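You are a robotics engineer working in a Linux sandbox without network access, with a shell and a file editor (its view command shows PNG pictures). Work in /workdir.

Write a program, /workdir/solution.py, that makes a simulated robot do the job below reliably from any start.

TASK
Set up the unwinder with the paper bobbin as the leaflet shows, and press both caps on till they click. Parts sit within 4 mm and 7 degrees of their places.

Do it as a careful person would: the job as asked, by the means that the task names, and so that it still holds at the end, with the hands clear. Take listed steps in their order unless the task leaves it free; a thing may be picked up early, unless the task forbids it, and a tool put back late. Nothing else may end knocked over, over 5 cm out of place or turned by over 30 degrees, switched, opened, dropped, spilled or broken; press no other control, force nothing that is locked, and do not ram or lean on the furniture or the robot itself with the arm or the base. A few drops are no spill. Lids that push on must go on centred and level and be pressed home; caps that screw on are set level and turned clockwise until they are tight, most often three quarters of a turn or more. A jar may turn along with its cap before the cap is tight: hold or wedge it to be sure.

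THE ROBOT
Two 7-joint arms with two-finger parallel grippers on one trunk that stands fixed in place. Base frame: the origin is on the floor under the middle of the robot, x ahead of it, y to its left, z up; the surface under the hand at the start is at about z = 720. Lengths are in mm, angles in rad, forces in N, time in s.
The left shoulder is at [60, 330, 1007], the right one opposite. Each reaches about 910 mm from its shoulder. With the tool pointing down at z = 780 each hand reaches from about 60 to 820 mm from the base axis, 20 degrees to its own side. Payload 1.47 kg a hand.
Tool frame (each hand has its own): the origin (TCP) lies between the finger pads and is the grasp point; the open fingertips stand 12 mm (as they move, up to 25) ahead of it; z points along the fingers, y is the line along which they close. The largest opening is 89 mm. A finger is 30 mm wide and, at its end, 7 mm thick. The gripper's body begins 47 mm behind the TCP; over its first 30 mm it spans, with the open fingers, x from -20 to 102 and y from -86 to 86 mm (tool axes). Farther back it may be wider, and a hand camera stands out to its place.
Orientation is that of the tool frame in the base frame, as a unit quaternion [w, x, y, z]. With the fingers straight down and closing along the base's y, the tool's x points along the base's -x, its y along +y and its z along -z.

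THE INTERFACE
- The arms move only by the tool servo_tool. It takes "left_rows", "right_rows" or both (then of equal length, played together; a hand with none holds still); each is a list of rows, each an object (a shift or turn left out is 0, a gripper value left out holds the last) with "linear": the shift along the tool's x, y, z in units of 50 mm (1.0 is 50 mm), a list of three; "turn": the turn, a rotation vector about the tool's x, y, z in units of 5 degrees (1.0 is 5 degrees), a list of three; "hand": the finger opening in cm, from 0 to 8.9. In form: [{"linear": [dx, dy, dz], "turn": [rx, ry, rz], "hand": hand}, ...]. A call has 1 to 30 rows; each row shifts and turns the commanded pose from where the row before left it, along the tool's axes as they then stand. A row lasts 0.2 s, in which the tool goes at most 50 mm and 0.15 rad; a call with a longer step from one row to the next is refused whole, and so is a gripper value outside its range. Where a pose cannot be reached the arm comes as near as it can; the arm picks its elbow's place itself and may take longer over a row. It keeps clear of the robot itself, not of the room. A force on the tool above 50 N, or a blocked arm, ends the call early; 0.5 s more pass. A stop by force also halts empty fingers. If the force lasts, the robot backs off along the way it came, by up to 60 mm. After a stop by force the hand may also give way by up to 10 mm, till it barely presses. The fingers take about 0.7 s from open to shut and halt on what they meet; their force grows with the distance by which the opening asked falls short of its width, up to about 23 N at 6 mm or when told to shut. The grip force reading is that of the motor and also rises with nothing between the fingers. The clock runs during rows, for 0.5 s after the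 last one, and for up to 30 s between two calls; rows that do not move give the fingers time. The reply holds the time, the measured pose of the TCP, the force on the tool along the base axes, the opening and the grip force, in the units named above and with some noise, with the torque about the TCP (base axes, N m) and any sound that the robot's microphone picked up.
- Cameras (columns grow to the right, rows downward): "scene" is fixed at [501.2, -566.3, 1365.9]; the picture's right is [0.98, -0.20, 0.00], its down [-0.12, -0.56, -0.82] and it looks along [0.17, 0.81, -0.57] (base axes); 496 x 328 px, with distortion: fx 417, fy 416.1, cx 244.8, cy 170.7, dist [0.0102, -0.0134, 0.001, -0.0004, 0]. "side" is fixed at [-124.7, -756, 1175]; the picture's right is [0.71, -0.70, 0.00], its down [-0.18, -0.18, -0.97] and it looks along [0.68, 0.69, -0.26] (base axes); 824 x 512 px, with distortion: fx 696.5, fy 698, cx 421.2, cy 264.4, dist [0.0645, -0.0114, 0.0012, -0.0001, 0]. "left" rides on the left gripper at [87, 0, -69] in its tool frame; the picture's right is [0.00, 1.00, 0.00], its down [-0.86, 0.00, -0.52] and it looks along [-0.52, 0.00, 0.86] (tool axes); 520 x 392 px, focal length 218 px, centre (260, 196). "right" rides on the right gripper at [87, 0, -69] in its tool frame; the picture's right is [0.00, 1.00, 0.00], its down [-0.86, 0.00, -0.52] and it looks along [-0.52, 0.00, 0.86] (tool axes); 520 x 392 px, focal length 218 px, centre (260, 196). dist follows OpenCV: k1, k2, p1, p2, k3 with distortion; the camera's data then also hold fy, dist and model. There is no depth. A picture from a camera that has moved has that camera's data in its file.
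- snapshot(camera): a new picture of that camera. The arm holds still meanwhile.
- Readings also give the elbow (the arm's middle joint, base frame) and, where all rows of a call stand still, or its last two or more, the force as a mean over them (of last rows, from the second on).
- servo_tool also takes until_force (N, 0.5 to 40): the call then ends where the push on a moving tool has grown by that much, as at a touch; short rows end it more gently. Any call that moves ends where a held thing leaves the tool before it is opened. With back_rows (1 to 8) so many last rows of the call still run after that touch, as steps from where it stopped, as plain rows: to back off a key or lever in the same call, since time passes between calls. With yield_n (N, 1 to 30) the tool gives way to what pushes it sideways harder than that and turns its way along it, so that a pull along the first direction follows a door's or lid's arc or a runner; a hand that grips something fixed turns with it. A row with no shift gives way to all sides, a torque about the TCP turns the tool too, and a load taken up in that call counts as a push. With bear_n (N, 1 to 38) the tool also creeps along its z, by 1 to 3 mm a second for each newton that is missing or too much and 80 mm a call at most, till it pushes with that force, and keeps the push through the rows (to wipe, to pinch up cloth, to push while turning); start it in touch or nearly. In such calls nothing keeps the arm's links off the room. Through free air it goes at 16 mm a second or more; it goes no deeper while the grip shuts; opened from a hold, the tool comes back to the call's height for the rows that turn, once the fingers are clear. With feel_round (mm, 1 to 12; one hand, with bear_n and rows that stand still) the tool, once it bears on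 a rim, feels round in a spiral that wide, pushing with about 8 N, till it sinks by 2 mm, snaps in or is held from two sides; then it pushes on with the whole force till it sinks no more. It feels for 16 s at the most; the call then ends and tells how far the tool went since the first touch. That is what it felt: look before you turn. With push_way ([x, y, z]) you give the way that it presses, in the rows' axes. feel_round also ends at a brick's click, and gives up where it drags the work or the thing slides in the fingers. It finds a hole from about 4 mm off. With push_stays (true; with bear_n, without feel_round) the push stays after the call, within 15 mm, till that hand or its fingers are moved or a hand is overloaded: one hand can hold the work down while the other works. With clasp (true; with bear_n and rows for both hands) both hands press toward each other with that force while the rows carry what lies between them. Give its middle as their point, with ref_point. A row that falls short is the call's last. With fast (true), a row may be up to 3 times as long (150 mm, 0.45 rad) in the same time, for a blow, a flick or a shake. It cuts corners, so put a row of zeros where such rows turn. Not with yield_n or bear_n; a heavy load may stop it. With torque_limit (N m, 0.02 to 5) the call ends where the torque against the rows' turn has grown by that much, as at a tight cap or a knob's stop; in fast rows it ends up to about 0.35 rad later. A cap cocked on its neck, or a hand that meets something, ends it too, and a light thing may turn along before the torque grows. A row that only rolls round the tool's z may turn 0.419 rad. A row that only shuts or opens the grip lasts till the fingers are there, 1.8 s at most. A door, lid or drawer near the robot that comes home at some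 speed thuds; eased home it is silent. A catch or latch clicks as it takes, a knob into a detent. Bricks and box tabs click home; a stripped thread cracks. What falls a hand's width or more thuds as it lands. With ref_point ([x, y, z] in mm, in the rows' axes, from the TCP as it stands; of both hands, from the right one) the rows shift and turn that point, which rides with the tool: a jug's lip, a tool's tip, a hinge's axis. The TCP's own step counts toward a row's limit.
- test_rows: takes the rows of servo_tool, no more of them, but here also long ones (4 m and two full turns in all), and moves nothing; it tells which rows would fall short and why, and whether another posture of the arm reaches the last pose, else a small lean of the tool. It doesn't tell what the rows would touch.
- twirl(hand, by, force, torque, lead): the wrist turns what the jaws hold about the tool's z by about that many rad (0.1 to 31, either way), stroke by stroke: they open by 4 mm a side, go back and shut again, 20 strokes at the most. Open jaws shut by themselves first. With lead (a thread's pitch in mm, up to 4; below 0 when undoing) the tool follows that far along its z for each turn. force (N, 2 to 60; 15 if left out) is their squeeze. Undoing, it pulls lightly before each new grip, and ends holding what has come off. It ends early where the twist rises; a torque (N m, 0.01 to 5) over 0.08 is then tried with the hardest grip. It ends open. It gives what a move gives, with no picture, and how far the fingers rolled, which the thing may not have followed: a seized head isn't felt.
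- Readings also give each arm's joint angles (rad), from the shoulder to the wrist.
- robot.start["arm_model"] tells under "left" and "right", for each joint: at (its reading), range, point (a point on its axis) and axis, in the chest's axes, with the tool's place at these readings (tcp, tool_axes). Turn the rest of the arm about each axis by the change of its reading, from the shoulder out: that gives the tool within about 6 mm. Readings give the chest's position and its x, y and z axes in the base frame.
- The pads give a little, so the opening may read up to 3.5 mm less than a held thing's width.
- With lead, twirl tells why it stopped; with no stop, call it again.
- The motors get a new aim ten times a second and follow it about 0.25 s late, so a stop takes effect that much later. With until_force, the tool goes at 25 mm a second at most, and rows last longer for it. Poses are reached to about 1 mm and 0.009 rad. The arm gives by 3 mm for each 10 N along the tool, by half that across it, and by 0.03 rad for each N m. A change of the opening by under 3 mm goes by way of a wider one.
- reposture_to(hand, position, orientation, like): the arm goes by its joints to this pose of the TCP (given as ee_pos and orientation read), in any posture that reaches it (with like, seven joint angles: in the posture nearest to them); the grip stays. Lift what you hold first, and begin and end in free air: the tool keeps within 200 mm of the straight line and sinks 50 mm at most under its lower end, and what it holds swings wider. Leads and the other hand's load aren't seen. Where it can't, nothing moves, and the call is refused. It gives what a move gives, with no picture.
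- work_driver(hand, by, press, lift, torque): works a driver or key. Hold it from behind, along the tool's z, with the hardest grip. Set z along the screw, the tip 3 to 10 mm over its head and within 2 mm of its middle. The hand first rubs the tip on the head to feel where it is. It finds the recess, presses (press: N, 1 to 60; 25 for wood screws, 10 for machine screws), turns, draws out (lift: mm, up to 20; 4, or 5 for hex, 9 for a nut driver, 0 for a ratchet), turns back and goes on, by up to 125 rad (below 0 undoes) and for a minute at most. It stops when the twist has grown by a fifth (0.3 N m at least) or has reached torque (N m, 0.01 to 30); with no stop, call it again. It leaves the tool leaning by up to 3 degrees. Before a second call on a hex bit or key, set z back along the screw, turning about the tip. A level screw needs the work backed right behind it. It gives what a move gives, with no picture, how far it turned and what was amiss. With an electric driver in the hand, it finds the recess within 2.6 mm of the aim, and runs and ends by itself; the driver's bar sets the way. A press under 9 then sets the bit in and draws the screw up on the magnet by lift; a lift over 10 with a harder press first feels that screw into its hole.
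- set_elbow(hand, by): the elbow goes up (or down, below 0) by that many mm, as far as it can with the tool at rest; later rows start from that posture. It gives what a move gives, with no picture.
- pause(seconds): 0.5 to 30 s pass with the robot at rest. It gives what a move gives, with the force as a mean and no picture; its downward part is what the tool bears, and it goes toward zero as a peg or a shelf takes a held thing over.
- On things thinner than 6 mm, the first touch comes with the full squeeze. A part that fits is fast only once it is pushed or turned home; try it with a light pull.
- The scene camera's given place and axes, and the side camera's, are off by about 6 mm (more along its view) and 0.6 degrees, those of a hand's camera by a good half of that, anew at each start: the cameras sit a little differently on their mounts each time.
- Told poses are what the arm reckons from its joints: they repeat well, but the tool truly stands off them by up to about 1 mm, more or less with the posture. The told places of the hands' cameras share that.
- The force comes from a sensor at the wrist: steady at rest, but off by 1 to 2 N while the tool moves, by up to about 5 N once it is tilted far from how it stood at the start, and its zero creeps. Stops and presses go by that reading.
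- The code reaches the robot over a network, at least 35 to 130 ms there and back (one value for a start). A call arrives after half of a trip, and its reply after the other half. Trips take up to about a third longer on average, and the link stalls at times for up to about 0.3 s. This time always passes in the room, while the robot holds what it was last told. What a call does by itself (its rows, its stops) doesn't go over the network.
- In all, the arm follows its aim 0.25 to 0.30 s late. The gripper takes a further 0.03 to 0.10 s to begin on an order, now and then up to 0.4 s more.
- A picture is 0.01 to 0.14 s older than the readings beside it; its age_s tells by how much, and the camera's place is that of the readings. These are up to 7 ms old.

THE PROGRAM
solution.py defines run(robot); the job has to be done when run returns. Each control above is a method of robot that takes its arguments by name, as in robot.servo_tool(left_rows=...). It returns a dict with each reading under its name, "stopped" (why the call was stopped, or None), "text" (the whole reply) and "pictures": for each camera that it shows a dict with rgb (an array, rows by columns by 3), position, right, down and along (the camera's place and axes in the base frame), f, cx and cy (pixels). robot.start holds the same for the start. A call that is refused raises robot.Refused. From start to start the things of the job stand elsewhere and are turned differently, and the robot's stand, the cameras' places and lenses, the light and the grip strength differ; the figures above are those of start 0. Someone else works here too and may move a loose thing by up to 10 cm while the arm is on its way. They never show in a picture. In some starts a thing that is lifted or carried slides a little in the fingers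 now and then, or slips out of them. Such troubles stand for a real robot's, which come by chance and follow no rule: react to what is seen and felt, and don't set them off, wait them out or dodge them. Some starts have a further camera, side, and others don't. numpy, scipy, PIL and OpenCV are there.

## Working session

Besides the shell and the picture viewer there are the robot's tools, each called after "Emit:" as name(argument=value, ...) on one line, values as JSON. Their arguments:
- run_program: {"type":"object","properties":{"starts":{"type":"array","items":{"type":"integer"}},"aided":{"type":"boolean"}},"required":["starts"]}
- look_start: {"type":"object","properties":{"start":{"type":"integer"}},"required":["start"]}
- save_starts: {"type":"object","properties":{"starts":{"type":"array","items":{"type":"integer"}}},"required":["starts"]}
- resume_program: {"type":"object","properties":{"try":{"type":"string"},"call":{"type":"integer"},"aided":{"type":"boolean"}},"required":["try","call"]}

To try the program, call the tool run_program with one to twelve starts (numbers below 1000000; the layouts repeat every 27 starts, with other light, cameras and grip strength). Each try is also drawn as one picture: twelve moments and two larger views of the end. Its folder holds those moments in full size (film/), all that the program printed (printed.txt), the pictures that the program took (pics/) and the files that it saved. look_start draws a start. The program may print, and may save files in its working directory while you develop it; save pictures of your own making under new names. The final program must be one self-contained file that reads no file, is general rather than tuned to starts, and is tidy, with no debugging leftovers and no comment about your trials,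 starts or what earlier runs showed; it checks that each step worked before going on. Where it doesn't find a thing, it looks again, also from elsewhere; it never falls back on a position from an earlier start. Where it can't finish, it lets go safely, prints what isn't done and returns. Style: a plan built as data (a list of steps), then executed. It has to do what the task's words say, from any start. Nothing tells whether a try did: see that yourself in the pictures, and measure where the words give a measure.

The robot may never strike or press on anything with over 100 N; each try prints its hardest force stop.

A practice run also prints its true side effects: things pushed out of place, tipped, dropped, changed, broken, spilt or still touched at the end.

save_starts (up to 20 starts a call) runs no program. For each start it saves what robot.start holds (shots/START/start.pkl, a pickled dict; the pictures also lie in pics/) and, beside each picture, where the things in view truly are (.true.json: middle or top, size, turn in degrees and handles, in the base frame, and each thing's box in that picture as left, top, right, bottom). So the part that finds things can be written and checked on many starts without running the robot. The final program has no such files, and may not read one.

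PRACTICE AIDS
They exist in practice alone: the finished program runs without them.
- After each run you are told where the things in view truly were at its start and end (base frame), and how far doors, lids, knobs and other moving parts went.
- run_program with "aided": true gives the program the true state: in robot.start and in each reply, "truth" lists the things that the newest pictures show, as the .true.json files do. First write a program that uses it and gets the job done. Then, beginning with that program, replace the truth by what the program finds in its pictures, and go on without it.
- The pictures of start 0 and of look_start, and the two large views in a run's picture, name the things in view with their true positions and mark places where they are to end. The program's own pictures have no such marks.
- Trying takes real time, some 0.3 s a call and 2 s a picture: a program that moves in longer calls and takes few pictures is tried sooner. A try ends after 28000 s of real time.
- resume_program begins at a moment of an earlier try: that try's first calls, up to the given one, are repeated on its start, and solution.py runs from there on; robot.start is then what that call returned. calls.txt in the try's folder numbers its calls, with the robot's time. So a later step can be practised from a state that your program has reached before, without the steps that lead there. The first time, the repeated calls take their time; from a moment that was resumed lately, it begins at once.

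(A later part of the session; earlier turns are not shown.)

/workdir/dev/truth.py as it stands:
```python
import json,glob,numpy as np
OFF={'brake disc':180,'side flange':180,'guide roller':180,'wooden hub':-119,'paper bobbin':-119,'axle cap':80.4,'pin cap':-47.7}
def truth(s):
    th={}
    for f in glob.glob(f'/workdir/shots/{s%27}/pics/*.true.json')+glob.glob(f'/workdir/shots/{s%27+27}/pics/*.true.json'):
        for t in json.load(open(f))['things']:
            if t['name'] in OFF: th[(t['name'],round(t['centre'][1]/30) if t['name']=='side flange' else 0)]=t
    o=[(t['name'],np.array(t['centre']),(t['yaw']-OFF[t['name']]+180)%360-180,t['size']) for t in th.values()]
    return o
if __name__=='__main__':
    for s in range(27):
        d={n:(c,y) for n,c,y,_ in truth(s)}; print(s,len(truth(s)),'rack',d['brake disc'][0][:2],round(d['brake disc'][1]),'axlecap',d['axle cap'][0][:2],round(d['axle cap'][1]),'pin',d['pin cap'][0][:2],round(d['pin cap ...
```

Emit:
run_program(starts=[100,101,102,103,104,105,106,107,108,109,110,111], aided=true)

```text
start 100: the program ran to its end; ended at 513 s after 286 calls; force stops 0; side effects: none; picture: runs/017_start100/film.png
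truly, at the start (base frame, mm): brake disc middle [697.0, 461.0, 752.0], turned -179.0 degrees; side flange middle [791.0, 498.0, 787.0], turned -179.0 degrees; wooden hub middle [614.0, 54.0, 746.0], turned -143.0 degrees; paper bobbin middle [730.0, -5.0, 777.0], turned -143.0 degrees; side flange middle [792.0, 428.0, 787.0], turned -179.0 degrees; guide roller middle [642.0, 460.0, 740.0], turned -179.0 degrees; axle cap middle [630.0, -43.0, 742.0], turned 56.0 degrees; pin cap middle [571.0, -14.0, 738.0], turned -72.0 degrees; bobbin cradle middle [667.0, -9.0, 730.0], turned -115.0 degrees
truly, at the end (base frame, mm): brake disc middle [705.0, 201.0, 825.0], turned 180.0 degrees; side flange middle [705.0, 138.0, 825.0], turned 180.0 degrees; wooden hub middle [705.0, 165.0, 825.0], turned 0.0 degrees; paper bobbin middle [705.0, 166.0, 824.0], turned 0.0 degrees; side flange middle [705.0, 192.0, 825.0], turned 0.0 degrees; guide roller middle [613.0, 165.0, 782.0], turned 0.0 degrees; axle cap middle [705.0, 122.0, 825.0], turned 0.0 degrees; pin cap middle [613.0, 125.0, 782.0], turned 0.0 degrees; orange packet middle [655.0, -400.0, 728.0], turned -6.0 degrees
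truly, parts that move: brown mailer left inner wall turns from 90 (shut) to 0 (open) degrees: 0 at the start, 0 to 0 on the way, 0 at the end
axle cap: it does not click

start 101: the program ran to its end; ended at 511 s after 297 calls; force stops 0; side effects: none; picture: runs/017_start101/film.png
truly, at the start (base frame, mm): brake disc middle [615.0, 432.0, 752.0], turned -178.0 degrees; side flange middle [709.0, 470.0, 787.0], turned -178.0 degrees; wooden hub middle [616.0, 38.0, 746.0], turned -140.0 degrees; paper bobbin middle [735.0, -14.0, 777.0], turned -140.0 degrees; side flange middle [711.0, 400.0, 787.0], turned -178.0 degrees; guide roller middle [560.0, 430.0, 740.0], turned -178.0 degrees; axle cap middle [637.0, -57.0, 742.0], turned 60.0 degrees; pin cap middle [577.0, -33.0, 738.0], turned -69.0 degrees; bobbin cradle middle [673.0, -22.0, 730.0], turned -111.0 degrees
truly, at the end (base frame, mm): brake disc middle [705.0, 201.0, 824.0], turned 0.0 degrees; side flange middle [705.0, 138.0, 825.0], turned 0.0 degrees; wooden hub middle [705.0, 165.0, 824.0], turned 0.0 degrees; paper bobbin middle [705.0, 166.0, 823.0], turned 0.0 degrees; side flange middle [705.0, 192.0, 825.0], turned 180.0 degrees; guide roller middle [613.0, 165.0, 782.0], turned 0.0 degrees; axle cap middle [705.0, 122.0, 825.0], turned 0.0 degrees; pin cap middle [613.0, 125.0, 782.0], turned 0.0 degrees; orange packet middle [655.0, -400.0, 728.0], turned -6.0 degrees; flange rack middle [660.0, 433.0, 739.0], turned -88.0 degrees

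start 102: the program ran to its end; ended at 841 s after 455 calls; force stops 0; side effects: none; picture: runs/017_start102/film.png
truly, at the start (base frame, mm): brake disc middle [609.0, 328.0, 752.0], turned 178.0 degrees; side flange middle [705.0, 360.0, 787.0], turned 178.0 degrees; wooden hub middle [687.0, -113.0, 746.0], turned -141.0 degrees; paper bobbin middle [805.0, -167.0, 777.0], turned -141.0 degrees; side flange middle [703.0, 290.0, 787.0], turned 178.0 degrees; guide roller middle [554.0, 330.0, 740.0], turned 178.0 degrees; axle cap middle [707.0, -209.0, 742.0], turned 59.0 degrees; pin cap middle [647.0, -183.0, 738.0], turned -69.0 degrees; bobbin cradle middle [743.0, -174.0, 730.0], turned -112.0 degrees; flange rack middle [654.0, 326.0, 739.0], turned -92.0 degrees
truly, at the end (base frame, mm): brake disc middle [705.0, 51.0, 825.0], turned 180.0 degrees; side flange middle [725.0, -321.0, 724.0], turned 150.0 degrees; wooden hub middle [705.0, 15.0, 825.0], turned 0.0 degrees; paper bobbin middle [705.0, 16.0, 823.0], turned -180.0 degrees; side flange middle [705.0, 42.0, 825.0], turned -180.0 degrees; guide roller middle [554.0, 330.0, 740.0], turned -7.0 degrees; axle cap middle [707.0, -208.0, 743.0], turned 141.0 degrees; pin cap middle [647.0, -183.0, 739.0], turned -176.0 degrees; flange rack middle [654.0, 326.0, 739.0], turned -92.0 degrees
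truly, parts that move: brown mailer left inner wall turns from 90 (shut) to 0 (open) degrees: 0 at the start, 0 to 0 on the way, 0 at the end; brown mailer left wall top turns from 90 (shut) to 0 (open) degrees: 0 at the start, 0 to 0 on the way, 0 at the end; brown mailer left outer wall turns from 90 (shut) to 0 (open) degrees: -0 at the start, -0 to -0 on the way, -0 at the end; brown mailer left back ear turns from 90 (shut) to 0 (open) degrees: 0 at the start, 0 to 0 on the way, 0 at the end; brown mailer left lid wing turns from 90 (shut) to 0 (open) degrees: 0 at the start, 0 to 0 on the way, 0 at the end; brown mailer left front ear turns from 90 (shut) to 0 (open) degrees: -0 at the start, -0 to -0 on the way, -0 at the end
brake disc: it slipped out of the fingers
side flange: it slipped out of the fingers
side flange: it slipped out of the fingers
side flange: it slipped out of the fingers
side flange: it slipped out of the fingers
Stopped: the side flange lies where no hand can take it. Not put on: side flange, axle cap, guide roller, pin cap.

start 103: the program ran to its end; ended at 564 s after 315 calls; force stops 0; side effects: none; picture: runs/017_start103/film.png
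truly, at the start (base frame, mm): brake disc middle [650.0, 365.0, 752.0], turned 177.0 degrees; side flange middle [747.0, 396.0, 787.0], turned 177.0 degrees; wooden hub middle [664.0, 6.0, 746.0], turned -116.0 degrees; paper bobbin middle [794.0, 6.0, 777.0], turned -116.0 degrees; side flange middle [743.0, 326.0, 787.0], turned 177.0 degrees; guide roller middle [595.0, 368.0, 740.0], turned 177.0 degrees; axle cap middle [722.0, -73.0, 742.0], turned 84.0 degrees; pin cap middle [657.0, -75.0, 738.0], turned -45.0 degrees; brown mailer left front ear middle [566.0, -597.0, 721.0], turned to -0.0 degrees (shut 90.0, open 0.0); brown mailer front wall middle [565.0, -700.0, 721.0], turned to 0.0 degrees (shut 90.0, open 0.0); brown mailer left inner wall middle [645.0, -528.0, 721.0], turned to 0.0 degrees (shut 90.0, open 0.0); brown mailer left wall top middle [645.0, -558.0, 721.0], turned to 0.0 degrees (shut 90.0, open 0.0); brown mailer left outer wall middle [645.0, -589.0, 721.0], turned to -0.0 degrees (shut 90.0, open 0.0); orange packet middle [655.0, -400.0, 728.0], turned -6.0 degrees; brown mailer middle [645.0, -700.0, 721.0], turned -90.0 degrees; brown mailer right front ear middle [566.0, -803.0, 721.0], turned to -0.0 degrees (shut 90.0, open 0.0)
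truly, at the end (base frame, mm): brake disc middle [705.0, 201.0, 824.0], turned 0.0 degrees; side flange middle [705.0, 138.0, 825.0], turned 180.0 degrees; wooden hub middle [705.0, 165.0, 824.0], turned 0.0 degrees; paper bobbin middle [705.0, 166.0, 823.0], turned 0.0 degrees; side flange middle [705.0, 192.0, 825.0], turned 0.0 degrees; guide roller middle [613.0, 165.0, 782.0], turned 0.0 degrees; axle cap middle [705.0, 122.0, 825.0], turned 180.0 degrees; pin cap middle [613.0, 125.0, 782.0], turned 0.0 degrees; orange packet middle [655.0, -400.0, 728.0], turned -6.0 degrees
truly, parts that move: brown mailer left front ear turns from 90 (shut) to 0 (open) degrees: -0 at the start, -0 to -0 on the way, -0 at the end; brown mailer front wall turns from 90 (shut) to 0 (open) degrees: 0 at the start, 0 to 0 on the way, 0 at the end; brown mailer left inner wall turns from 90 (shut) to 0 (open) degrees: 0 at the start, 0 to 0 on the way, 0 at the end; brown mailer left wall top turns from 90 (shut) to 0 (open) degrees: 0 at the start, 0 to 0 on the way, 0 at the end; brown mailer left outer wall turns from 90 (shut) to 0 (open) degrees: -0 at the start, -0 to -0 on the way, -0 at the end; brown mailer right front ear turns from 90 (shut) to 0 (open) degrees: -0 at the start, -0 to -0 on the way, -0 at the end
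axle cap: it is not between the fingers

start 104: the program ran to its end; ended at 481 s after 267 calls; force stops 0; side effects: none; picture: runs/017_start104/film.png
truly, at the start (base frame, mm): brake disc middle [661.0, 404.0, 752.0], turned -154.0 degrees; side flange middle [731.0, 477.0, 787.0], turned -154.0 degrees; wooden hub middle [586.0, -46.0, 746.0], turned -132.0 degrees; paper bobbin middle [711.0, -82.0, 777.0], turned -132.0 degrees; side flange middle [761.0, 414.0, 787.0], turned -154.0 degrees; guide roller middle [611.0, 380.0, 740.0], turned -154.0 degrees; axle cap middle [620.0, -138.0, 742.0], turned 67.0 degrees; pin cap middle [557.0, -121.0, 738.0], turned -61.0 degrees
truly, at the end (base frame, mm): brake disc middle [705.0, 202.0, 824.0], turned 0.0 degrees; side flange middle [705.0, 139.0, 824.0], turned -180.0 degrees; wooden hub middle [705.0, 166.0, 824.0], turned 0.0 degrees; paper bobbin middle [705.0, 166.0, 823.0], turned 0.0 degrees; side flange middle [705.0, 193.0, 825.0], turned 0.0 degrees; guide roller middle [611.0, 380.0, 740.0], turned 15.0 degrees; axle cap middle [786.0, 164.0, 735.0], turned 167.0 degrees; pin cap middle [558.0, -121.0, 739.0], turned -15.0 degrees; orange packet middle [655.0, -400.0, 728.0], turned -6.0 degrees
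truly, parts that move: brown mailer left inner wall turns from 90 (shut) to 0 (open) degrees: 0 at the start, 0 to 0 on the way, 0 at the end; brown mailer left wall top turns from 90 (shut) to 0 (open) degrees: 0 at the start, 0 to 0 on the way, 0 at the end; brown mailer left outer wall turns from 90 (shut) to 0 (open) degrees: -0 at the start, -0 to -0 on the way, -0 at the end; brown mailer left front ear turns from 90 (shut) to 0 (open) degrees: -0 at the start, -0 to -0 on the way, -0 at the end; brown mailer left back ear turns from 90 (shut) to 0 (open) degrees: 0 at the start, 0 to 0 on the way, 0 at the end; brown mailer left lid wing turns from 90 (shut) to 0 (open) degrees: 0 at the start, 0 to 0 on the way, 0 at the end; brown mailer back wall turns from 90 (shut) to 0 (open) degrees: -0 at the start, -0 to -0 on the way, -0 at the end
axle cap: it does not click
Stopped: the axle cap was not found. Not put on: axle cap, guide roller, pin cap.

start 105: the program ran to its end; ended at 528 s after 292 calls; force stops 0; side effects: none; picture: runs/017_start105/film.png
truly, at the start (base frame, mm): brake disc middle [628.0, 253.0, 752.0], turned -167.0 degrees; side flange middle [713.0, 308.0, 787.0], turned -167.0 degrees; wooden hub middle [602.0, -137.0, 746.0], turned -100.0 degrees; paper bobbin middle [727.0, -100.0, 777.0], turned -100.0 degrees; side flange middle [729.0, 240.0, 787.0], turned -167.0 degrees; guide roller middle [575.0, 240.0, 740.0], turned -167.0 degrees; axle cap middle [680.0, -196.0, 742.0], turned 100.0 degrees; pin cap middle [618.0, -216.0, 738.0], turned -29.0 degrees
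truly, at the end (base frame, mm): brake disc middle [705.0, 51.0, 824.0], turned 180.0 degrees; side flange middle [705.0, -12.0, 825.0], turned 0.0 degrees; wooden hub middle [705.0, 15.0, 825.0], turned 0.0 degrees; paper bobbin middle [705.0, 16.0, 823.0], turned 0.0 degrees; side flange middle [705.0, 42.0, 825.0], turned -180.0 degrees; guide roller middle [613.0, 15.0, 782.0], turned 0.0 degrees; axle cap middle [705.0, -28.0, 825.0], turned 0.0 degrees; pin cap middle [613.0, -25.0, 782.0], turned 0.0 degrees; flange rack middle [672.0, 263.0, 739.0], turned -77.0 degrees

start 106: the program ran to its end; ended at 1796 s after 1083 calls; force stops 0; side effects: none; picture: runs/017_start106/film.png
truly, at the start (base frame, mm): brake disc middle [694.0, 485.0, 752.0], turned 149.0 degrees; side flange middle [794.0, 466.0, 787.0], turned 149.0 degrees; wooden hub middle [695.0, 49.0, 746.0], turned -137.0 degrees; paper bobbin middle [817.0, 3.0, 777.0], turned -137.0 degrees; side flange middle [758.0, 406.0, 787.0], turned 149.0 degrees; guide roller middle [647.0, 513.0, 740.0], turned 149.0 degrees; axle cap middle [722.0, -46.0, 742.0], turned 63.0 degrees; pin cap middle [660.0, -24.0, 738.0], turned -66.0 degrees; flange rack middle [733.0, 461.0, 739.0], turned -121.0 degrees; bobbin cradle middle [755.0, -8.0, 730.0], turned -108.0 degrees
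truly, at the end (base frame, mm): brake disc middle [705.0, 201.0, 825.0], turned 0.0 degrees; side flange middle [705.0, 138.0, 825.0], turned 180.0 degrees; wooden hub middle [705.0, 165.0, 825.0], turned 0.0 degrees; paper bobbin middle [705.0, 166.0, 823.0], turned 180.0 degrees; side flange middle [705.0, 192.0, 824.0], turned 180.0 degrees; guide roller middle [613.0, 165.0, 782.0], turned 0.0 degrees; axle cap middle [705.0, 122.0, 825.0], turned 0.0 degrees; pin cap middle [676.0, 10.0, 736.0], turned -130.0 degrees; orange packet middle [655.0, -400.0, 728.0], turned -6.0 degrees
axle cap: it is no longer where it was seen
pin cap: it does not go on to the shaft
pin cap: it does not go on to the shaft
pin cap: it does not go on to the shaft
pin cap: it does not go on to the shaft
pin cap: it does not go on to the shaft
pin cap: it does not click
pin cap: it does not go on to the shaft
pin cap: it does not go on to the shaft
Stopped: the pin cap could not be put on. Not put on: pin cap.

start 107: the program ran to its end; ended at 340 s after 183 calls; force stops 0; side effects: none; picture: runs/017_start107/film.png
truly, at the start (base frame, mm): brake disc middle [708.0, 318.0, 752.0], turned -176.0 degrees; side flange middle [800.0, 359.0, 787.0], turned -176.0 degrees; wooden hub middle [558.0, -74.0, 746.0], turned -117.0 degrees; paper bobbin middle [688.0, -76.0, 777.0], turned -117.0 degrees; side flange middle [805.0, 289.0, 787.0], turned -176.0 degrees; guide roller middle [653.0, 315.0, 740.0], turned -176.0 degrees; axle cap middle [615.0, -154.0, 742.0], turned 82.0 degrees; pin cap middle [550.0, -154.0, 738.0], turned -46.0 degrees; bobbin cradle middle [634.0, -107.0, 730.0], turned -89.0 degrees; flange rack middle [753.0, 321.0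, 739.0], turned -86.0 degrees
truly, at the end (base frame, mm): brake disc middle [705.0, 101.0, 825.0], turned 180.0 degrees; side flange middle [800.0, 359.0, 787.0], turned -114.0 degrees; wooden hub middle [705.0, 65.0, 825.0], turned 0.0 degrees; paper bobbin middle [810.0, 26.0, 769.0], turned 2.0 degrees; side flange middle [705.0, 92.0, 824.0], turned 180.0 degrees; guide roller middle [653.0, 315.0, 740.0], turned -112.0 degrees; axle cap middle [615.0, -154.0, 742.0], turned 78.0 degrees; pin cap middle [550.0, -154.0, 739.0], turned -40.0 degrees
brake disc: it slipped out of the fingers
Stopped: the paper bobbin lies where no hand can take it. Not put on: paper bobbin, side flange, axle cap, guide roller, pin cap.

start 108: the program ran to its end; ended at 517 s after 288 calls; force stops 0; side effects: none; picture: runs/017_start108/film.png
truly, at the start (base frame, mm): brake disc middle [686.0, 424.0, 752.0], turned 151.0 degrees; side flange middle [786.0, 409.0, 787.0], turned 151.0 degrees; wooden hub middle [584.0, -6.0, 746.0], turned -107.0 degrees; paper bobbin middle [712.0, 15.0, 777.0], turned -107.0 degrees; side flange middle [752.0, 347.0, 787.0], turned 151.0 degrees; guide roller middle [638.0, 451.0, 740.0], turned 151.0 degrees; axle cap middle [654.0, -75.0, 742.0], turned 93.0 degrees; pin cap middle [590.0, -87.0, 738.0], turned -36.0 degrees
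truly, at the end (base frame, mm): brake disc middle [705.0, 151.0, 824.0], turned 180.0 degrees; side flange middle [705.0, 88.0, 825.0], turned 180.0 degrees; wooden hub middle [705.0, 115.0, 824.0], turned 0.0 degrees; paper bobbin middle [705.0, 116.0, 824.0], turned 0.0 degrees; side flange middle [705.0, 142.0, 825.0], turned 0.0 degrees; guide roller middle [613.0, 115.0, 782.0], turned 0.0 degrees; axle cap middle [705.0, 72.0, 825.0], turned 0.0 degrees; pin cap middle [613.0, 75.0, 782.0], turned 0.0 degrees; orange packet middle [655.0, -450.0, 728.0], turned -6.0 degrees
truly, parts that move: brown mailer left inner wall turns from 90 (shut) to 0 (open) degrees: 0 at the start, 0 to 0 on the way, 0 at the end; brown mailer left wall top turns from 90 (shut) to 0 (open) degrees: 0 at the start, 0 to 0 on the way, 0 at the end

start 109: the program ran to its end; ended at 558 s after 321 calls; force stops 0; side effects: none; picture: runs/017_start109/film.png
truly, at the start (base frame, mm): brake disc middle [709.0, 361.0, 752.0], turned -172.0 degrees; side flange middle [798.0, 409.0, 787.0], turned -172.0 degrees; wooden hub middle [637.0, -138.0, 746.0], turned -111.0 degrees; paper bobbin middle [767.0, -128.0, 777.0], turned -111.0 degrees; side flange middle [808.0, 340.0, 787.0], turned -172.0 degrees; guide roller middle [654.0, 354.0, 740.0], turned -172.0 degrees; axle cap middle [702.0, -212.0, 742.0], turned 88.0 degrees; pin cap middle [637.0, -219.0, 738.0], turned -40.0 degrees; brown mailer left front ear middle [566.0, -647.0, 721.0], turned to -0.0 degrees (shut 90.0, open 0.0); brown mailer front wall middle [565.0, -750.0, 721.0], turned to 0.0 degrees (shut 90.0, open 0.0); brown mailer left wall top middle [645.0, -608.0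, 721.0], turned to 0.0 degrees (shut 90.0, open 0.0); brown mailer left outer wall middle [645.0, -639.0, 721.0], turned to -0.0 degrees (shut 90.0, open 0.0); brown mailer left inner wall middle [645.0, -578.0, 721.0], turned to 0.0 degrees (shut 90.0, open 0.0); brown mailer middle [645.0, -750.0, 721.0], turned -90.0 degrees; orange packet middle [655.0, -450.0, 728.0], turned -6.0 degrees; brown mailer left back ear middle [723.0, -648.0, 721.0], turned to 0.0 degrees (shut 90.0, open 0.0)
truly, at the end (base frame, mm): brake disc middle [705.0, 151.0, 825.0], turned 0.0 degrees; side flange middle [705.0, 88.0, 825.0], turned 180.0 degrees; wooden hub middle [705.0, 115.0, 824.0], turned 0.0 degrees; paper bobbin middle [705.0, 116.0, 824.0], turned 0.0 degrees; side flange middle [705.0, 142.0, 824.0], turned 180.0 degrees; guide roller middle [613.0, 115.0, 782.0], turned 0.0 degrees; axle cap middle [705.0, 72.0, 825.0], turned 0.0 degrees; pin cap middle [613.0, 75.0, 782.0], turned 0.0 degrees; orange packet middle [655.0, -450.0, 728.0], turned -6.0 degrees
truly, parts that move: brown mailer left front ear turns from 90 (shut) to 0 (open) degrees: -0 at the start, -0 to -0 on the way, -0 at the end; brown mailer front wall turns from 90 (shut) to 0 (open) degrees: 0 at the start, 0 to 0 on the way, 0 at the end; brown mailer left wall top turns from 90 (shut) to 0 (open) degrees: 0 at the start, 0 to 0 on the way, 0 at the end; brown mailer left outer wall turns from 90 (shut) to 0 (open) degrees: -0 at the start, -0 to -0 on the way, -0 at the end; brown mailer left inner wall turns from 90 (shut) to 0 (open) degrees: 0 at the start, 0 to 0 on the way, 0 at the end; brown mailer left back ear turns from 90 (shut) to 0 (open) degrees: 0 at the start, 0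 to 0 on the way, 0 at the end; brown mailer left lid wing turns from 90 (shut) to 0 (open) degrees: 0 at the start, 0 to 0 on the way, 0 at the end
pin cap: it does not click

start 110: the program ran to its end; ended at 559 s after 315 calls; force stops 0; side effects: none; picture: runs/017_start110/film.png
truly, at the start (base frame, mm): brake disc middle [692.0, 383.0, 752.0], turned 152.0 degrees; side flange middle [793.0, 369.0, 787.0], turned 152.0 degrees; wooden hub middle [662.0, -64.0, 746.0], turned -113.0 degrees; paper bobbin middle [791.0, -56.0, 777.0], turned -113.0 degrees; side flange middle [760.0, 307.0, 787.0], turned 152.0 degrees; guide roller middle [644.0, 409.0, 740.0], turned 152.0 degrees; axle cap middle [724.0, -139.0, 742.0], turned 87.0 degrees; pin cap middle [659.0, -144.0, 738.0], turned -42.0 degrees; bobbin cradle middle [739.0, -91.0, 730.0], turned -85.0 degrees
truly, at the end (base frame, mm): brake disc middle [705.0, 101.0, 825.0], turned 0.0 degrees; side flange middle [705.0, 38.0, 825.0], turned 180.0 degrees; wooden hub middle [705.0, 65.0, 825.0], turned 0.0 degrees; paper bobbin middle [705.0, 66.0, 823.0], turned 0.0 degrees; side flange middle [705.0, 92.0, 825.0], turned 0.0 degrees; guide roller middle [613.0, 65.0, 782.0], turned 180.0 degrees; axle cap middle [705.0, 22.0, 825.0], turned 0.0 degrees; pin cap middle [613.0, 25.0, 782.0], turned 0.0 degrees
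guide roller: it slipped out of the fingers

start 111: the program ran to its end; ended at 347 s after 198 calls; force stops 0; side effects: none; picture: runs/017_start111/film.png
truly, at the start (base frame, mm): brake disc middle [665.0, 323.0, 752.0], turned 173.0 degrees; side flange middle [763.0, 347.0, 787.0], turned 173.0 degrees; wooden hub middle [687.0, -227.0, 746.0], turned -112.0 degrees; paper bobbin middle [816.0, -219.0, 777.0], turned -112.0 degrees; side flange middle [755.0, 278.0, 787.0], turned 173.0 degrees; guide roller middle [610.0, 330.0, 740.0], turned 173.0 degrees; axle cap middle [750.0, -302.0, 742.0], turned 87.0 degrees; pin cap middle [685.0, -308.0, 738.0], turned -41.0 degrees
truly, at the end (base frame, mm): brake disc middle [705.0, 51.0, 824.0], turned 0.0 degrees; side flange middle [763.0, 347.0, 787.0], turned -117.0 degrees; wooden hub middle [790.0, 59.0, 738.0], turned -83.0 degrees; paper bobbin middle [817.0, -218.0, 778.0], turned -25.0 degrees; side flange middle [705.0, 42.0, 825.0], turned 180.0 degrees; guide roller middle [610.0, 330.0, 740.0], turned -116.0 degrees; axle cap middle [750.0, -302.0, 743.0], turned 119.0 degrees; pin cap middle [685.0, -308.0, 739.0], turned -64.0 degrees
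truly, parts that move: brown mailer left back ear turns from 90 (shut) to 0 (open) degrees: 0 at the start, 0 to 0 on the way, 0 at the end; brown mailer left inner wall turns from 90 (shut) to 0 (open) degrees: 0 at the start, 0 to 0 on the way, 0 at the end; brown mailer left wall top turns from 90 (shut) to 0 (open) degrees: 0 at the start, 0 to 0 on the way, 0 at the end; brown mailer left outer wall turns from 90 (shut) to 0 (open) degrees: -0 at the start, -0 to -0 on the way, -0 at the end; brown mailer left front ear turns from 90 (shut) to 0 (open) degrees: -0 at the start, -0 to -0 on the way, -0 at the end
wooden hub: it is not between the fingers
Stopped: the wooden hub was not found. Not put on: wooden hub, paper bobbin, side flange, axle cap, guide roller, pin cap.
```

```bash
cd /workdir && W=220 dev/lg 017_start111 | tail -42
```

```text
  53.4   cand side flange (([755.9, 277.4, 787.7,  -7.1]), 0.62) (([764.2, 347.6, 787.7,  -6.8]), 0.57)
  53.4   cand guide roller (([610.8, 330.5, 739.9,  -6.5]), 0.82) (([906. , 313.4, 739.9,   1.3]), 0.2)
  60.9 hover brake disc left [ -2.  -14.9  -7.6] 25 [665.4 323.5 751.7  -6.8   0. ] [-0.6 -0.6 -0. ] [0.2 0.  0.8] 0.55 true [-0.2 -0.6  0.4]
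  68.9 gripped 9.2 9 [ 0.  -0.2 -0.6]
  72.4 in hand [-0.3 -0.  -0.1] [ 0.3 -0.   0. ] 0.71 true [0.1 0.4 0.5]
  72.4 route 96.53 67.02
  81.7 in hand [-0.4  0.1 -0.1] [-0.1 -0.   0. ] 0.76 true [-0.3  0.8  0. ]
  86.2 enter -84.8 [0. 0. 0.] 5 9.09 [ 0.4 -0.4 -0.3]
  89.6 enter -74.2 [0. 0. 0.] 5 0.96 [ 0.7 -0.1 -0.8]
  91.4 enter -74.2 [0. 0. 0.] 9 8.49 [ 0.8 -0.1 -1.7]
  96.2 slide brake disc 6 -0.01 [ 0.3 -0.5 -0.3]
 102.7 slide brake disc 6 -0.77 [ 0.3 -0.6 -0.2]
 107.4 seated brake disc [-0.5 -0.5  0. ] [ 0.6 -0.  -0.6] 0.7
 115.9 hover side flange left [ -3.1 -24.8  -7.1] 25 [755.9 278.  787.6  -6.9   0. ] [-0.   0.6 -0.1] [0.1 0.  0.2] 0.57 true [-1.  -0.1 -0.2]
 124.1 gripped 9.2 9 [0.5 0.2 0.1]
 127.6 in hand [-0.5 -0.3 -0.3] [ 0.2 -0.   0. ] 0.69 true [-0.7 -0.6 -0.5]
 127.6 route 96.29 103.07
 137.0 in hand [-0.6 -0.4 -0.1] [0.1 0.  0.4] 0.84 true [-0.8  0.1 -0.3]
 141.7 enter -84.8 [0. 0. 0.] 5 8.31 [ 0.3 -0.3 -0.9]
 145.7 enter -74.2 [0. 0. 0.] 5 8.81 [ 0.2 -0.6 -2.1]
 151.4 slide side flange 6 -0.92 [-0.2 -0.9 -1.5]
 156.1 seated side flange [-0.4 -0.2 -0.1] [ 1.  -0.  -0.3] 0.73
 168.3 hover wooden hub right [  0.    0.  -83.4] 25 [ 686.7 -228.2  745.7    6.1   -0. ] [-0.1 -0.5 -0.1] [-0.   0.  -0.4] 0.53 true [0.4 1.1 0.3]
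 177.0 gripped 35.3 35.9 [ 0.3 -0.3 -0.7]
 180.5 in hand [0.3 0.  0.2] [-0.5 -0.  -0. ] 0.75 true [ 0.6  0.3 -0.4]
 180.5 route 0.03 0.0
 184.9 TROUBLE it is not between the fingers
 185.7    . r [701.2 -60.1 835. ] F [ 0.   0.  -0.2] w 0.0 stopped in row 1 (right hand): the held thing left the tool; the commanded pose is now the measured one 
 186.9 seated wooden hub [0. 0. 0.] [0. 0. 0.] 0.0
 193.0 seated wooden hub [-0.4 -3.2 -0.1] [14.2 -0.   0.5] 0.0
 198.9 seated wooden hub [-0.   0.3 -0. ] [-14.    0.    0.1] 0.0
 204.7   cand wooden hub (([ 740.2, -308.1,  741.9,   96.3,    0. ]), 0.26) (([ 693.7, -310.6,  751.6,   26.3,   69.9]), 0.09)
 212.9   cand wooden hub (([ 787.4,   58.8,  746.6, -101.9,   77.8]), 0.24) (([725.7, 262.3, 751. , 158. ,  74.1]), 0.23) (([ 825. , -211.6,  752.5,   28.1,   49.5]), 0.0)
 238.0 examine wooden hub 4 [739.8 267.3 748.1  84.9   9.4] 0.16 true [-201.7  -69.3  -22.5] 90 
 250.5   cand wooden hub (([ 751.7, -316.2,  752.2,   88.6,   52.6]), 0.26)
 256.6   cand wooden hub (([785.5,  46. , 747.8, 120.8,  17.6]), 0.71)
 265.6   cand wooden hub (([787.8,  62.1, 741.9, -81.1,   0. ]), 0.28) (([637.3, 313.9, 746.8,  75.9,  89.5]), 0.16) (([759.9, 270.1, 751.9,  77.1,  70.3]), 0.12)
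 293.3 examine wooden hub 4 [643.3 316.6 745.8 -91.    0. ] 0.08 true [255.1 151.   -7.8] 90 
 304.0   cand wooden hub (([788.2,  64.6, 741.9, -74. ,   0. ]), 0.31) (([646.2, 329.7, 751. ,  48.8,  72. ]), 0.18) (([731.2, 311.5, 749.4,  -1.4,  24.3]), 0.14)
 332.1 examine wooden hub 4 [663.8 322.  750.3 -76.6  90. ] 0.14 true [164.  -12.3 241.2] 90 
 340.6   cand wooden hub (([731.5, 298.6, 741.9, -13.1,  -0. ]), 0.14) (([645.6, 325.6, 742. ,  84.5,   0. ]), 0.14) (([643.5, 349.5, 749.9, 175.7,  23.1]), 0.12)
 340.6 GIVE UP the wooden hub was not found
```

```bash
cd /workdir && W=220 dev/lg 017_start104 | sed -n '/hover axle cap/,$p' | head -60; echo; W=220 dev/lg 017_start100 | sed -n '/hover axle cap/,/hover guide/p' | head -40
```

```text
 341.3 hover axle cap right [  -0.     0.  -107.1] 35 [ 620.7 -137.5  742.8  -13.9    0. ] [ 0.4 -0.7 -0. ] [0.  0.  3.2] 0.71 true [-0.6 -0.7  0.2]
 341.3 hollow [0.075, 0.023]
 349.7 gripped 28.8 30.0 [-0.2 -0.5 -0.3]
 353.2 in hand [ 0.1 -0.  -0.4] [-0.   0.  -0.1] 0.82 true [-0.2 -0.9 -1.2]
 353.2 route 0.0 0.0
 358.1 in hand [0.1 0.  0.9] [-25.   0.  -0.] 0.38 true [-0.  -0.9 -0.2]
 364.8 enter -84.8 [0. 0. 0.] 5 4.92 [-0.3 -1.1 -2.4]
 366.4 snap axle cap 8 5.48 [-0.9 -1.6 -1.8] False
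 368.5 snap axle cap 14 4.88 [-1.1 -1.4 -1.7] False
 371.3 snap axle cap 20 4.56 [-1.9 -1.9 -1. ] False
 374.6 snap axle cap 28 1.77 [-0.6 -0.9 -2.6] False
 374.6 TROUBLE it does not click
 379.0 seated axle cap [0.2 2.5 0.6] [ 1.4  0.  -1. ] 0.01
 381.2 not arrived [-1.4 -0.2  2.5] [-0.2  0.3  0.4]
 384.9 seated axle cap [ 0.1 -6.1  0. ] [13.9  0.   0.1] 0.01
 390.2 seated axle cap [ 0.  -2.9  0. ] [-14.  -0.  -0.] 0.0
 400.6   cand axle cap (([729.9, 235.7, 737.6,  27. ,  70. ]), 0.0)
 409.6   cand axle cap (([785.4, 163.2, 739. ,  -9.9,  -0. ]), 0.46)
 414.9   cand axle cap (([783.7, 159.5, 740.7, 157.5,  28. ]), 0.63)
 425.1   cand axle cap (([526.2, 671.7, 741. ,  -0.2,  29.2]), 0.04)
 433.1   cand axle cap (([ 794.6, -442.4,  740.1,   16.2,   24.1]), 0.19)
 456.9 examine axle cap 4 [ 796.5 -442.9  744.  -173.9   25.6] 0.16 true [ -59.2 -549.3  251.7] 90 [0.03, 0.25, -0.0, -0.0]
 469.8   cand axle cap (([785.8, 170.6, 741. ,  13.7,  29.4]), 0.76)
 476.0   cand axle cap (([607.1, 390.6, 739. , -45. ,   0. ]), 0.0)
 476.0 GIVE UP the axle cap was not found

 351.8 hover axle cap right [   0.    -0.  -109.9] 35 [630.5 -41.9 742.8 -25.6   0. ] [ 0.1 -0.  -0. ] [ 0.  -0.  -5.7] 0.6 true [-0.5 -0.3  0.2]
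 351.8 hollow [0.058, 0.022]
 360.0 gripped 28.7 30.0 [-0.3  0.1 -0. ]
 363.6 in hand [ 0.   0.  -0.3] [-0. -0. -0.] 0.83 true [ 0.1 -0.7 -0.7]
 363.6 route 0.17 0.0
 367.4 in hand [0.1 0.  1.2] [-25.    0.   -0.1] 0.53 true [ 0.  -0.5  0.2]
 373.8 enter -84.8 [0. 0. 0.] 5 5.25 [ 0.4 -0.8 -1.3]
 375.3 snap axle cap 8 5.12 [-0.5 -1.2 -0.5] False
 377.3 snap axle cap 14 4.79 [-1.1 -1.4  0.4] False
 379.8 snap axle cap 20 4.4 [-0.9 -1.6  0.1] False
 383.9 snap axle cap 28 -1.11 [ 0.5 -2.2 -0.9] False
 383.9 TROUBLE it does not click
 388.4 seated axle cap [-0.1 -6.2  0.1] [ 0.6  0.  -0.3] 0.4
 390.5 not arrived [-0.9 -1.4  2.2] [ 0.2  0.3 -0.3]
 399.2 push [ 4.2 -0.7 -1.2]
 401.3 snap axle cap 8 3.01 [ 0.1 -2.1  0.9] False
 404.0    . r [699.3  90.8 839.6] F [ 0.6 -2.3  1. ] w 0.0 FELT e row's line, as far along as the tool got heard: snap
 404.0 snap axle cap 14 -0.19 [ 0.6 -2.3  1. ] True
 406.3 seated axle cap [-0.4  0.7 -0.3] [-0.4 -0.   0.1] 0.43
 418.9 hover guide roller left [  0.    0.  -88.7] 35 [640.9 461.  739.9   1.4  -0. ] [-0.4  0.4  0. ] [-0.  -0.   0.2] 0.76 true [ 1.1 -1.   0.1]
```

```bash
cd /workdir && cat dev/crop.py dev/sv.py dev/lib.py; dev/lg 017_start104 349 378; dev/lg 017_start100 360 386
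```

```text
# crop.py out run name size n n n : crops round the true part
exec(open('/workdir/dev/lib.py').read())
out,run,name,half=sys.argv[1],sys.argv[2],sys.argv[3],float(sys.argv[4]); ims=[]
for a in sys.argv[5:]:
    if not a.isdigit(): run=a; continue
    v=view(run,int(a)); t=v.d['truth']; t=t['things'] if isinstance(t,dict) else t
    c=[x for x in t if x['name']==name]
    if not c: continue
    p=carry(inverse(v.camera),c[0]['centre']); u=v.project(p); r=half*v.focal/p[2]
    im=Image.fromarray(v.rgb).transform((200,200),Image.EXTENT,(u[0]-r,u[1]-r,u[0]+r,u[1]+r),Image.BICUBIC); ims.append(np.array(im)); cv2.putText(ims[-1],a,(3,14),0,.5,(255,0,255))
cols=min(6,len(ims)); ims+= [ims[0]*0]*(-len(ims)%cols)
Image.fromarray(np.vstack([np.hstack(ims[i:i+cols]) for i in range(0,len(ims),cols)])).save(out)
# sv.py out scale cols run n n n ...  (views of a run)
import sys,pickle,glob
from PIL import Image,ImageDraw
out,sc,cols,run=sys.argv[1],float(sys.argv[2]),int(sys.argv[3]),sys.argv[4]
ims=[]
for a in sys.argv[5:]:
    if not a.isdigit(): run=a; continue
    d=pickle.load(open(sorted(glob.glob(f'/workdir/runs/{run}'))[0]+'/v%03d.pkl'%int(a),'rb'))
    im=Image.fromarray(d['pic']['rgb']); im=im.resize((int(im.width*sc),int(im.height*sc)),Image.BICUBIC); ImageDraw.Draw(im).text((4,4),a,fill=(255,255,0)); ims.append(im)
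w=ims[0].width;h=ims[0].height
W=Image.new('RGB',(w*cols,h*((len(ims)+cols-1)//cols)))
for i,im in enumerate(ims): W.paste(im,(i%cols*w,i//cols*h))
W.save(out)
import glob,pickle,time,sys
sys.path.insert(0,'/workdir/dev')
exec(''.join(open(f).read() for f in sorted(glob.glob('/workdir/src/*.py'))))
def note(*a): pass
from truth import truth
from PIL import Image
np.set_printoptions(precision=2,suppress=True,linewidth=170)
def pose_of(st,h):
    T=shift(*st[h+'_ee_pos']); T[:3,:3]=Rotation.from_quat(st[h+'_orientation'],scalar_first=True).as_matrix(); return T
def oldview(f,mount=MOUNT):
    d=pickle.load(open(f,'rb')); h,p=list(d['pictures'].items())[0]
    v=View(p,pose_of(d['state'],h),d['state'][h+'_gripper_width'],mount); v.rgb=p['rgb']; return v
def overlay(v,items,sc=3,im=None):
    if im is None: im=cv2.resize(v.rgb,None,fx=sc,fy=sc,interpolation=cv2.INTER_CUBIC)
    for solid,pose in items:
        seen=inverse(v.camera)@pose
        for p in v.project(carry(seen,outline_points(v,solid,seen,3)[0])):
            cv2.circle(im,tuple(np.clip(((p+.5)*sc-.5)*16,-1e5,1e5).astype(int)),14,(255,0,255),-1,cv2.LINE_AA,4)
    return im
PARTS={p.name:p for p in (DISC,FLANGE,HUB,BOBBIN,AXLE_CAP,ROLLER,PIN_CAP)}

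def view(run,n):
    d=pickle.load(open(sorted(glob.glob(f'/workdir/runs/{run}*'))[0]+'/v%03d.pkl'%n,'rb'))
    v=View(d['pic'],d['tool'],d['width'],d['mount'],d['tc']); v.rgb=d['pic']['rgb']; v.d=d; return v
 349.7    . r [ 618.9 -147.1  757.7] F [0.2 0.1 1.1] w 28.8  
 349.7 gripped 28.8 30.0 [-0.2 -0.5 -0.3]
 351.5    . r [ 618.2 -147.3  772.4] F [-0.1 -0.2 -0.1] w 28.8  
 353.2    . r [ 618.2 -147.1  802.6] F [ 0.1 -0.2  0. ] w 28.8  
 353.2    view 41
 353.2 in hand [ 0.1 -0.  -0.4] [-0.   0.  -0.1] 0.82 true [-0.2 -0.9 -1.2]
 353.2 route 0.0 0.0
 358.1    . r [696.8  95.8 838.1] F [-0.6 -0.5 -0.5] w 28.8  
 358.1    view 42
 358.1 in hand [0.1 0.  0.9] [-25.   0.  -0.] 0.38 true [-0.  -0.9 -0.2]
 361.0    . r [700.7  93.  833. ] F [-0.6 -0.5 -0.5] w 28.8  
 363.7    . r [701.6 102.6 830.7] F [ 0.1 -3.9 -2.8] w 28.8  
 364.8    . r [701.5 102.7 830.7] F [-0.3 -1.1 -2.4] w 28.8  
 364.8 enter -84.8 [0. 0. 0.] 5 4.92 [-0.3 -1.1 -2.4]
 366.4    . r [701.6 102.9 830.8] F [-0.9 -1.6 -1.8] w 28.8 FELT e row's line, as far along as the tool got 
 366.4 snap axle cap 8 5.48 [-0.9 -1.6 -1.8] False
 368.5    . r [701.4 103.5 831. ] F [-1.1 -1.4 -1.7] w 28.8 FELT e row's line, as far along as the tool got 
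 368.5 snap axle cap 14 4.88 [-1.1 -1.4 -1.7] False
 371.3    . r [701.5 103.9 830.8] F [-1.9 -1.9 -1. ] w 28.8 FELT e row's line, as far along as the tool got 
 371.3 snap axle cap 20 4.56 [-1.9 -1.9 -1. ] False
 374.6    . r [702.2 106.7 829.7] F [-0.6 -0.9 -2.6] w 28.8 FELT e row's line, as far along as the tool got 
 374.6 snap axle cap 28 1.77 [-0.6 -0.9 -2.6] False
 374.6 TROUBLE it does not click
 376.1    . r [702.5 104.7 829.3] F [ 0.7 -2.2 -3.3] w 28.8 FELT e row's line, as far along as the tool got 
 377.1    . r [701.5 106.2 831.2] F [-0.7 -0.1 -0.5] w 35.3  
 360.0    . r [626.3 -50.6 757.5] F [0.2 0.2 0.1] w 28.7  
 360.0 gripped 28.7 30.0 [-0.3  0.1 -0. ]
 361.9    . r [626.2 -50.7 772.8] F [ 0.1  0.3 -0.2] w 28.7  
 363.6    . r [626.1 -51.  802.5] F [ 0.1  0.2 -0.1] w 28.7  
 363.6    view 41
 363.6 in hand [ 0.   0.  -0.3] [-0. -0. -0.] 0.83 true [ 0.1 -0.7 -0.7]
 363.6 route 0.17 0.0
 367.4    . r [696.6  95.9 838. ] F [-0.3  0.2  0.3] w 28.7  
 367.4    view 42
 367.4 in hand [0.1 0.  1.2] [-25.    0.   -0.1] 0.53 true [ 0.  -0.5  0.2]
 370.1    . r [700.4  93.4 832.2] F [ 0.  -0.1  0.4] w 28.7  
 372.8    . r [701.4 103.1 830.7] F [ 0.3 -3.2 -0.8] w 28.7  
 373.8    . r [701.3 103.2 830.8] F [ 0.4 -0.8 -1.3] w 28.7  
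 373.8 enter -84.8 [0. 0. 0.] 5 5.25 [ 0.4 -0.8 -1.3]
 375.3    . r [701.4 103.4 830.8] F [-0.5 -1.2 -0.5] w 28.7 FELT e row's line, as far along as the tool got 
 375.3 snap axle cap 8 5.12 [-0.5 -1.2 -0.5] False
 377.3    . r [701.3 103.8 831.3] F [-1.1 -1.4  0.4] w 28.7 FELT e row's line, as far along as the tool got 
 377.3 snap axle cap 14 4.79 [-1.1 -1.4  0.4] False
 379.8    . r [701.2 104.2 831.1] F [-0.9 -1.6  0.1] w 28.7 FELT e row's line, as far along as the tool got 
 379.8 snap axle cap 20 4.4 [-0.9 -1.6  0.1] False
 383.9    . r [702.4 109.8 829.3] F [ 0.5 -2.2 -0.9] w 28.7 FELT e row's line, as far along as the tool got 
 383.9 snap axle cap 28 -1.11 [ 0.5 -2.2 -0.9] False
 383.9 TROUBLE it does not click
 385.3    . r [702.6 108.7 829. ] F [ 3.2 -0.4 -2.4] w 28.7 FELT e row's line, as far along as the tool got 
```

```bash
cd /workdir && W=220 dev/lg 017_start106 | sed -n '/hover pin cap/,$p' | grep -v "enter" | head -70; W=220 dev/lg 017_start109 | sed -n '/hover pin cap/,$p'
```

```text
 473.1 hover pin cap right [  -0.     0.  -106.2] 25 [667.   -3.6 735.3  -8.9  -3.9] [ 5.9 18.6 -3. ] [-3.9 -0.2  7.3] 0.39 true [ 0.  -0.4  0.7]
 473.1 hollow [0.143, 0.055]
 480.9 hover pin cap right [  1.1  -0.2 -98.9] 25 [667.   -5.6 738.3  -1.   -0. ] [-0. -2.  3.] [3.8 0.3 7.9] 0.33 true [-0.   1.6 -2.3]
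 480.9 hollow [0.119, 0.03]
 489.2 gripped 20.9 21.0 [ 0.2 -0.   0.6]
 492.7 in hand [ 0.2 -0.  -0.9] [-0. -0. -0.] 0.53 true [ 0.   1.  -2.9]
 492.7 route 0.0 2.94
 498.4 in hand [ 0.1 -0.  -1. ] [ 0. -0.  0.] 0.51 true [-0.2  0.6 -2.8]
 563.1 not arrived [0.2 0.9 2.7] [-0.3  0.6 -0.2]
 611.4 TROUBLE it does not go on to the shaft
 612.4 route 7.59 44.99
 615.0 in hand [ 0.1  0.  -1.7] [-0. -0.  0.] 0.58 true [ 0.7 -0.2 -2.5]
 619.8 down [0.1 0.3 1.8] [0.1 1.3 1.6]
 633.5 hover pin cap right [ -0.   0. -91.] 25 [667.    0.  735.9  -3.8  -6. ] [ 0.   5.6 -2.5] [-6.   0.1 -2.7] 0.4 true [ 0.1 -1.   0. ]
 633.5 hollow [0.125, 0.053]
 641.6 gripped 20.3 21.0 [ 0.3 -0.6  0.1]
 645.0 in hand [0.3 0.  0.1] [ 0. -0. -0.] 0.37 true [ 1.1 -0.4 -0.3]
 645.0 route 3.19 2.24
 650.7 in hand [0.4 0.  0.2] [-0.   0.  -0.1] 0.61 true [ 1.  -0.5 -0.1]
 762.0 TROUBLE it does not go on to the shaft
 763.0 route 4.38 48.17
 765.7 in hand [0.3 0.  1.4] [ 0.   0.  -0.1] 0.44 true [ 0.4 -0.8  1.6]
 771.1 down [1.2 2.3 1.3] [0.2 1.6 1.9]
 790.8 hover pin cap left [ -6.    0.4 -93.8] 25 [667.9  -0.3 738.3  -7.8  -0. ] [ 0.9 -0.3  2.4] [ 6.  -0.2 -4. ] 0.41 true [ 0.9  1.4 -2.3]
 790.8 hollow [0.023, 0.015]
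 798.9 gripped 20.3 21.0 [-0.5 -0.4 -0.2]
 802.3 in hand [ 0.2 -0.  -1.1] [ 0.  -0.  -0.1] 0.46 true [ 0.1  1.6 -1.8]
 802.3 route 0.32 2.43
 808.0 in hand [ 0.3  0.  -1. ] [ 0. -0. -0.] 0.64 true [ 0.5  1.7 -1.8]
 918.1 TROUBLE it does not go on to the shaft
 919.2 route 4.59 45.0
 921.9 in hand [ 0.2  0.  -1.7] [ 0. -0. -0.] 0.5 true [ 0.4  1.4 -2.5]
 925.5 down [1.5 2.7 6.3] [ 0.2  0.8 -0.2]
 945.3 hover pin cap right [ -0.    0.  -97.8] 25 [669.7   3.  738.3  -2.3  -0. ] [1.8 3.3 0. ] [-0.  -0.   5.5] 0.45 true [ 0.2  1.  -2.3]
 945.3 hollow [0.082, 0.031]
 953.5 gripped 20.9 21.0 [ 0.5  0.2 -0.2]
 956.9 in hand [-0.1  0.  -0.8] [0.  0.  0.1] 0.5 true [-0.9  0.5 -2.1]
 956.9 route 0.3 2.46
 962.5 in hand [-0.1  0.  -0.9] [0. 0. 0.] 0.67 true [-0.1  0.4 -2.7]
1029.0 not arrived [0.5 0.5 3. ] [-0.1  0.2 -0.1]
1030.4 not arrived [1.3 0.4 3.2] [ 0.1  0.  -0.2]
1077.1 TROUBLE it does not go on to the shaft
1078.1 route 6.86 44.99
1080.8 in hand [-0.2 -0.   0.6] [ 0.  -0.   0.1] 0.49 true [ 0.1 -1.2  1.2]
1086.1 down [-0.2  0.3 -0.6] [0.5 2.1 1.2]
1105.7 hover pin cap left [ -0.    0.  -92.3] 25 [668.7   2.2 738.3  -2.6  -0. ] [-1.  -0.8 -0. ] [ 0.  -0.  -0.3] 0.47 true [ 1.2  1.8 -2.3]
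1105.7 hollow [0.04, 0.026]
1113.5 gripped 20.3 21.0 [ 0.1 -0.   0.4]
1116.9 in hand [ 0.1  0.  -0.8] [ 0. -0.  0.] 0.68 true [ 0.6  2.6 -2.4]
1116.9 route 0.0 3.19
1122.5 in hand [ 0.1  0.  -0.9] [0. 0. 0.] 0.67 true [ 0.6  2.4 -2.3]
1229.6 TROUBLE it does not go on to the shaft
1230.6 route 5.41 44.99
1233.3 not arrived [ 1.7  1.7 -1.4] [ 0.2 -0.   0.6]
1233.3 in hand [ 0.1  0.  -1. ] [0. 0. 0.] 0.51 true [-0.3  2.1 -1.9]
1236.9 down [3.6 3.4 8. ] [ 0.   0.5 -0.2]
1239.3 not arrived [ 1.6  1.5 -1.6] [ 0.  -0.   0.5]
1241.7 not arrived [ 1.8  1.8 -1.2] [ 0.  -0.   0.5]
1243.7 not arrived [ 2.1  1.1 -1.2] [ 0.  -0.   0.5]
1245.8 not arrived [ 2.1  1.4 -0.6] [ 0.  -0.   0.5]
1251.4 hover pin cap left [ -0.    0.  -92.6] 25 [673.7   8.6 736.2  -7.    0.7] [ 5.   6.4 -2.1] [ 0.7 -0.  -4.4] 0.43 true [ 0.3  0.4 -0.2]
1251.4 hollow [0.039, 0.035]
1264.9 hover pin cap right [  5.6  -0.7 -97. ] 25 [674.2  10.9 735.6  -2.7 -11.8] [ 0.5  2.2 -0.6] [-12.5  -0.5   4.3] 0.46 true [-0.1 -1.9  0. ]
1264.9 hollow [0.184, 0.098]
1273.2 gripped 20.3 21.0 [ 0.  -0.5 -0.6]
1276.6 in hand [ 0.2  0.  -0.6] [ 0.  -0.  -0.1] 0.51 true [ 0.2 -2.   0.1]
1276.6 route 4.71 1.82
1282.2 in hand [ 0.4 -0.  -0.3] [-0.   0.  -0.1] 0.68 true [ 0.4 -2.3 -0.1]
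1376.1 snap pin cap 8 1.73 [0.2 1.8 1.7] False
1378.3 snap pin cap 14 1.73 [0.5 1.5 2.3] False
 461.9 hover pin cap right [ -0.   -0.  -81.1] 25 [ 637.6 -217.5  738.3   10.5    0. ] [ 0.7  0.8 -0. ] [0.  0.  1.6] 0.67 true [-0.8 -1.3  0.7]
 461.9 hollow [0.049, 0.02]
 469.6 gripped 20.7 21.0 [ 0.3  0.1 -0.3]
 473.0 in hand [-0.  0. -0.] [-25.    0.    0.1] 0.74 true [-0.4 -0.7 -1.9]
 473.0 route 2.7 12.13
 480.3 in hand [0.1 0.  0.1] [0. 0. 0.] 0.72 true [-0.6 -0.3 -0.9]
 485.8 enter -82.4 [0. 0. 0.] 5 4.53 [ 2.9  0.9 -1.3]
 487.6 snap pin cap 8 5.37 [ 0.8 -0.9 -0.3] False
 489.6 snap pin cap 14 4.56 [ 0.7 -0.8 -0.5] False
 492.3 snap pin cap 20 3.85 [-0.4 -1.7 -0.2] False
 495.6 snap pin cap 28 3.22 [ 0.4 -1.2 -0.2] False
 495.6 TROUBLE it does not click
 497.2 route 12.87 50.31
 501.2 not arrived [ 0.9  0.9 -3.4] [-0.1  0.5  0.5]
 501.2 in hand [ 0.1  0.  -0.2] [ 0.   0.  -0.1] 0.83 true [ 0.5 -0.6 -1. ]
 504.8 down [3.1 1.5 5.6] [-0.7 -0.2  3.2]
 507.6 not arrived [ 2.2  0.9 -1.3] [0.2 0.6 0.6]
 509.8 not arrived [ 1.2  0.9 -3.4] [0.1 0.6 0.4]
 511.8 not arrived [ 1.7  0.3 -3.7] [0.2 0.5 0.4]
 513.7 not arrived [ 0.9 -0.9 -3.4] [0.  0.5 0.4]
 518.4 hover pin cap right [  4.9   0.9 -79.5] 25 [ 637.9 -215.2  738.3    4.8    0. ] [0.3 2.3 0. ] [-0.   0.  -5.7] 0.63 true [ 0.1 -0.8 -0.3]
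 518.4 hollow [0.054, 0.027]
 526.5 gripped 20.7 21.0 [ 0.2 -0.2 -0.4]
 529.9 in hand [0.2 0.  0.7] [-0. -0.  0.] 0.78 true [ 0.7 -0.9  0.6]
 529.9 route 0.46 2.35
 536.8 in hand [0.2 0.  0.7] [-0.   0.  -0.1] 0.72 true [-0.2 -1.1  0.3]
 541.4 enter -82.4 [0. 0. 0.] 5 7.82 [ 3.1 -1.4 -2.2]
 543.2 snap pin cap 8 1.11 [ 0.9 -1.9 -0.6] False
 545.9    . r [604.3  64.3 800.8] F [ 2.2 -1.1 -3.3] w 20.7 FELT e row's line, as far along as the tool got heard: snap
 545.9 snap pin cap 14 -0.02 [ 2.2 -1.1 -3.3] True
 550.9 seated pin cap [ 0.4 -0.2  0.3] [-0.5 -0.  -0.7] 0.77
 552.9 not arrived [-0.5 -1.7  2.1] [0.1 0.9 0. ]
```

```bash
cd /workdir && grep -n "view" runs/017_start109/log.txt | awk '$2>455 && $2<540' | head -20; python3 dev/crop.py m1.png 017_start104 "axle cap" 45 41 42 43 017_start100 41 42 43 ; grep -h "in hand" runs/01[2-7]*/log.txt | grep -E "\] \[ *-?(25|2[0-9])\." | head -30
```

```text
355: 460.0    view 49
357: 461.9    view 50
367: 473.0    view 51
373: 480.3    view 52
392: 501.2    view 53
408: 516.6    view 54
410: 518.4    view 55
420: 529.9    view 56
426: 536.8    view 57
 367.4 in hand [0.1 0.  1.2] [-25.    0.   -0.1] 0.53 true [ 0.  -0.5  0.2]
 358.1 in hand [0.1 0.  0.9] [-25.   0.  -0.] 0.38 true [-0.  -0.9 -0.2]
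 473.0 in hand [-0.  0. -0.] [-25.    0.    0.1] 0.74 true [-0.4 -0.7 -1.9]
```

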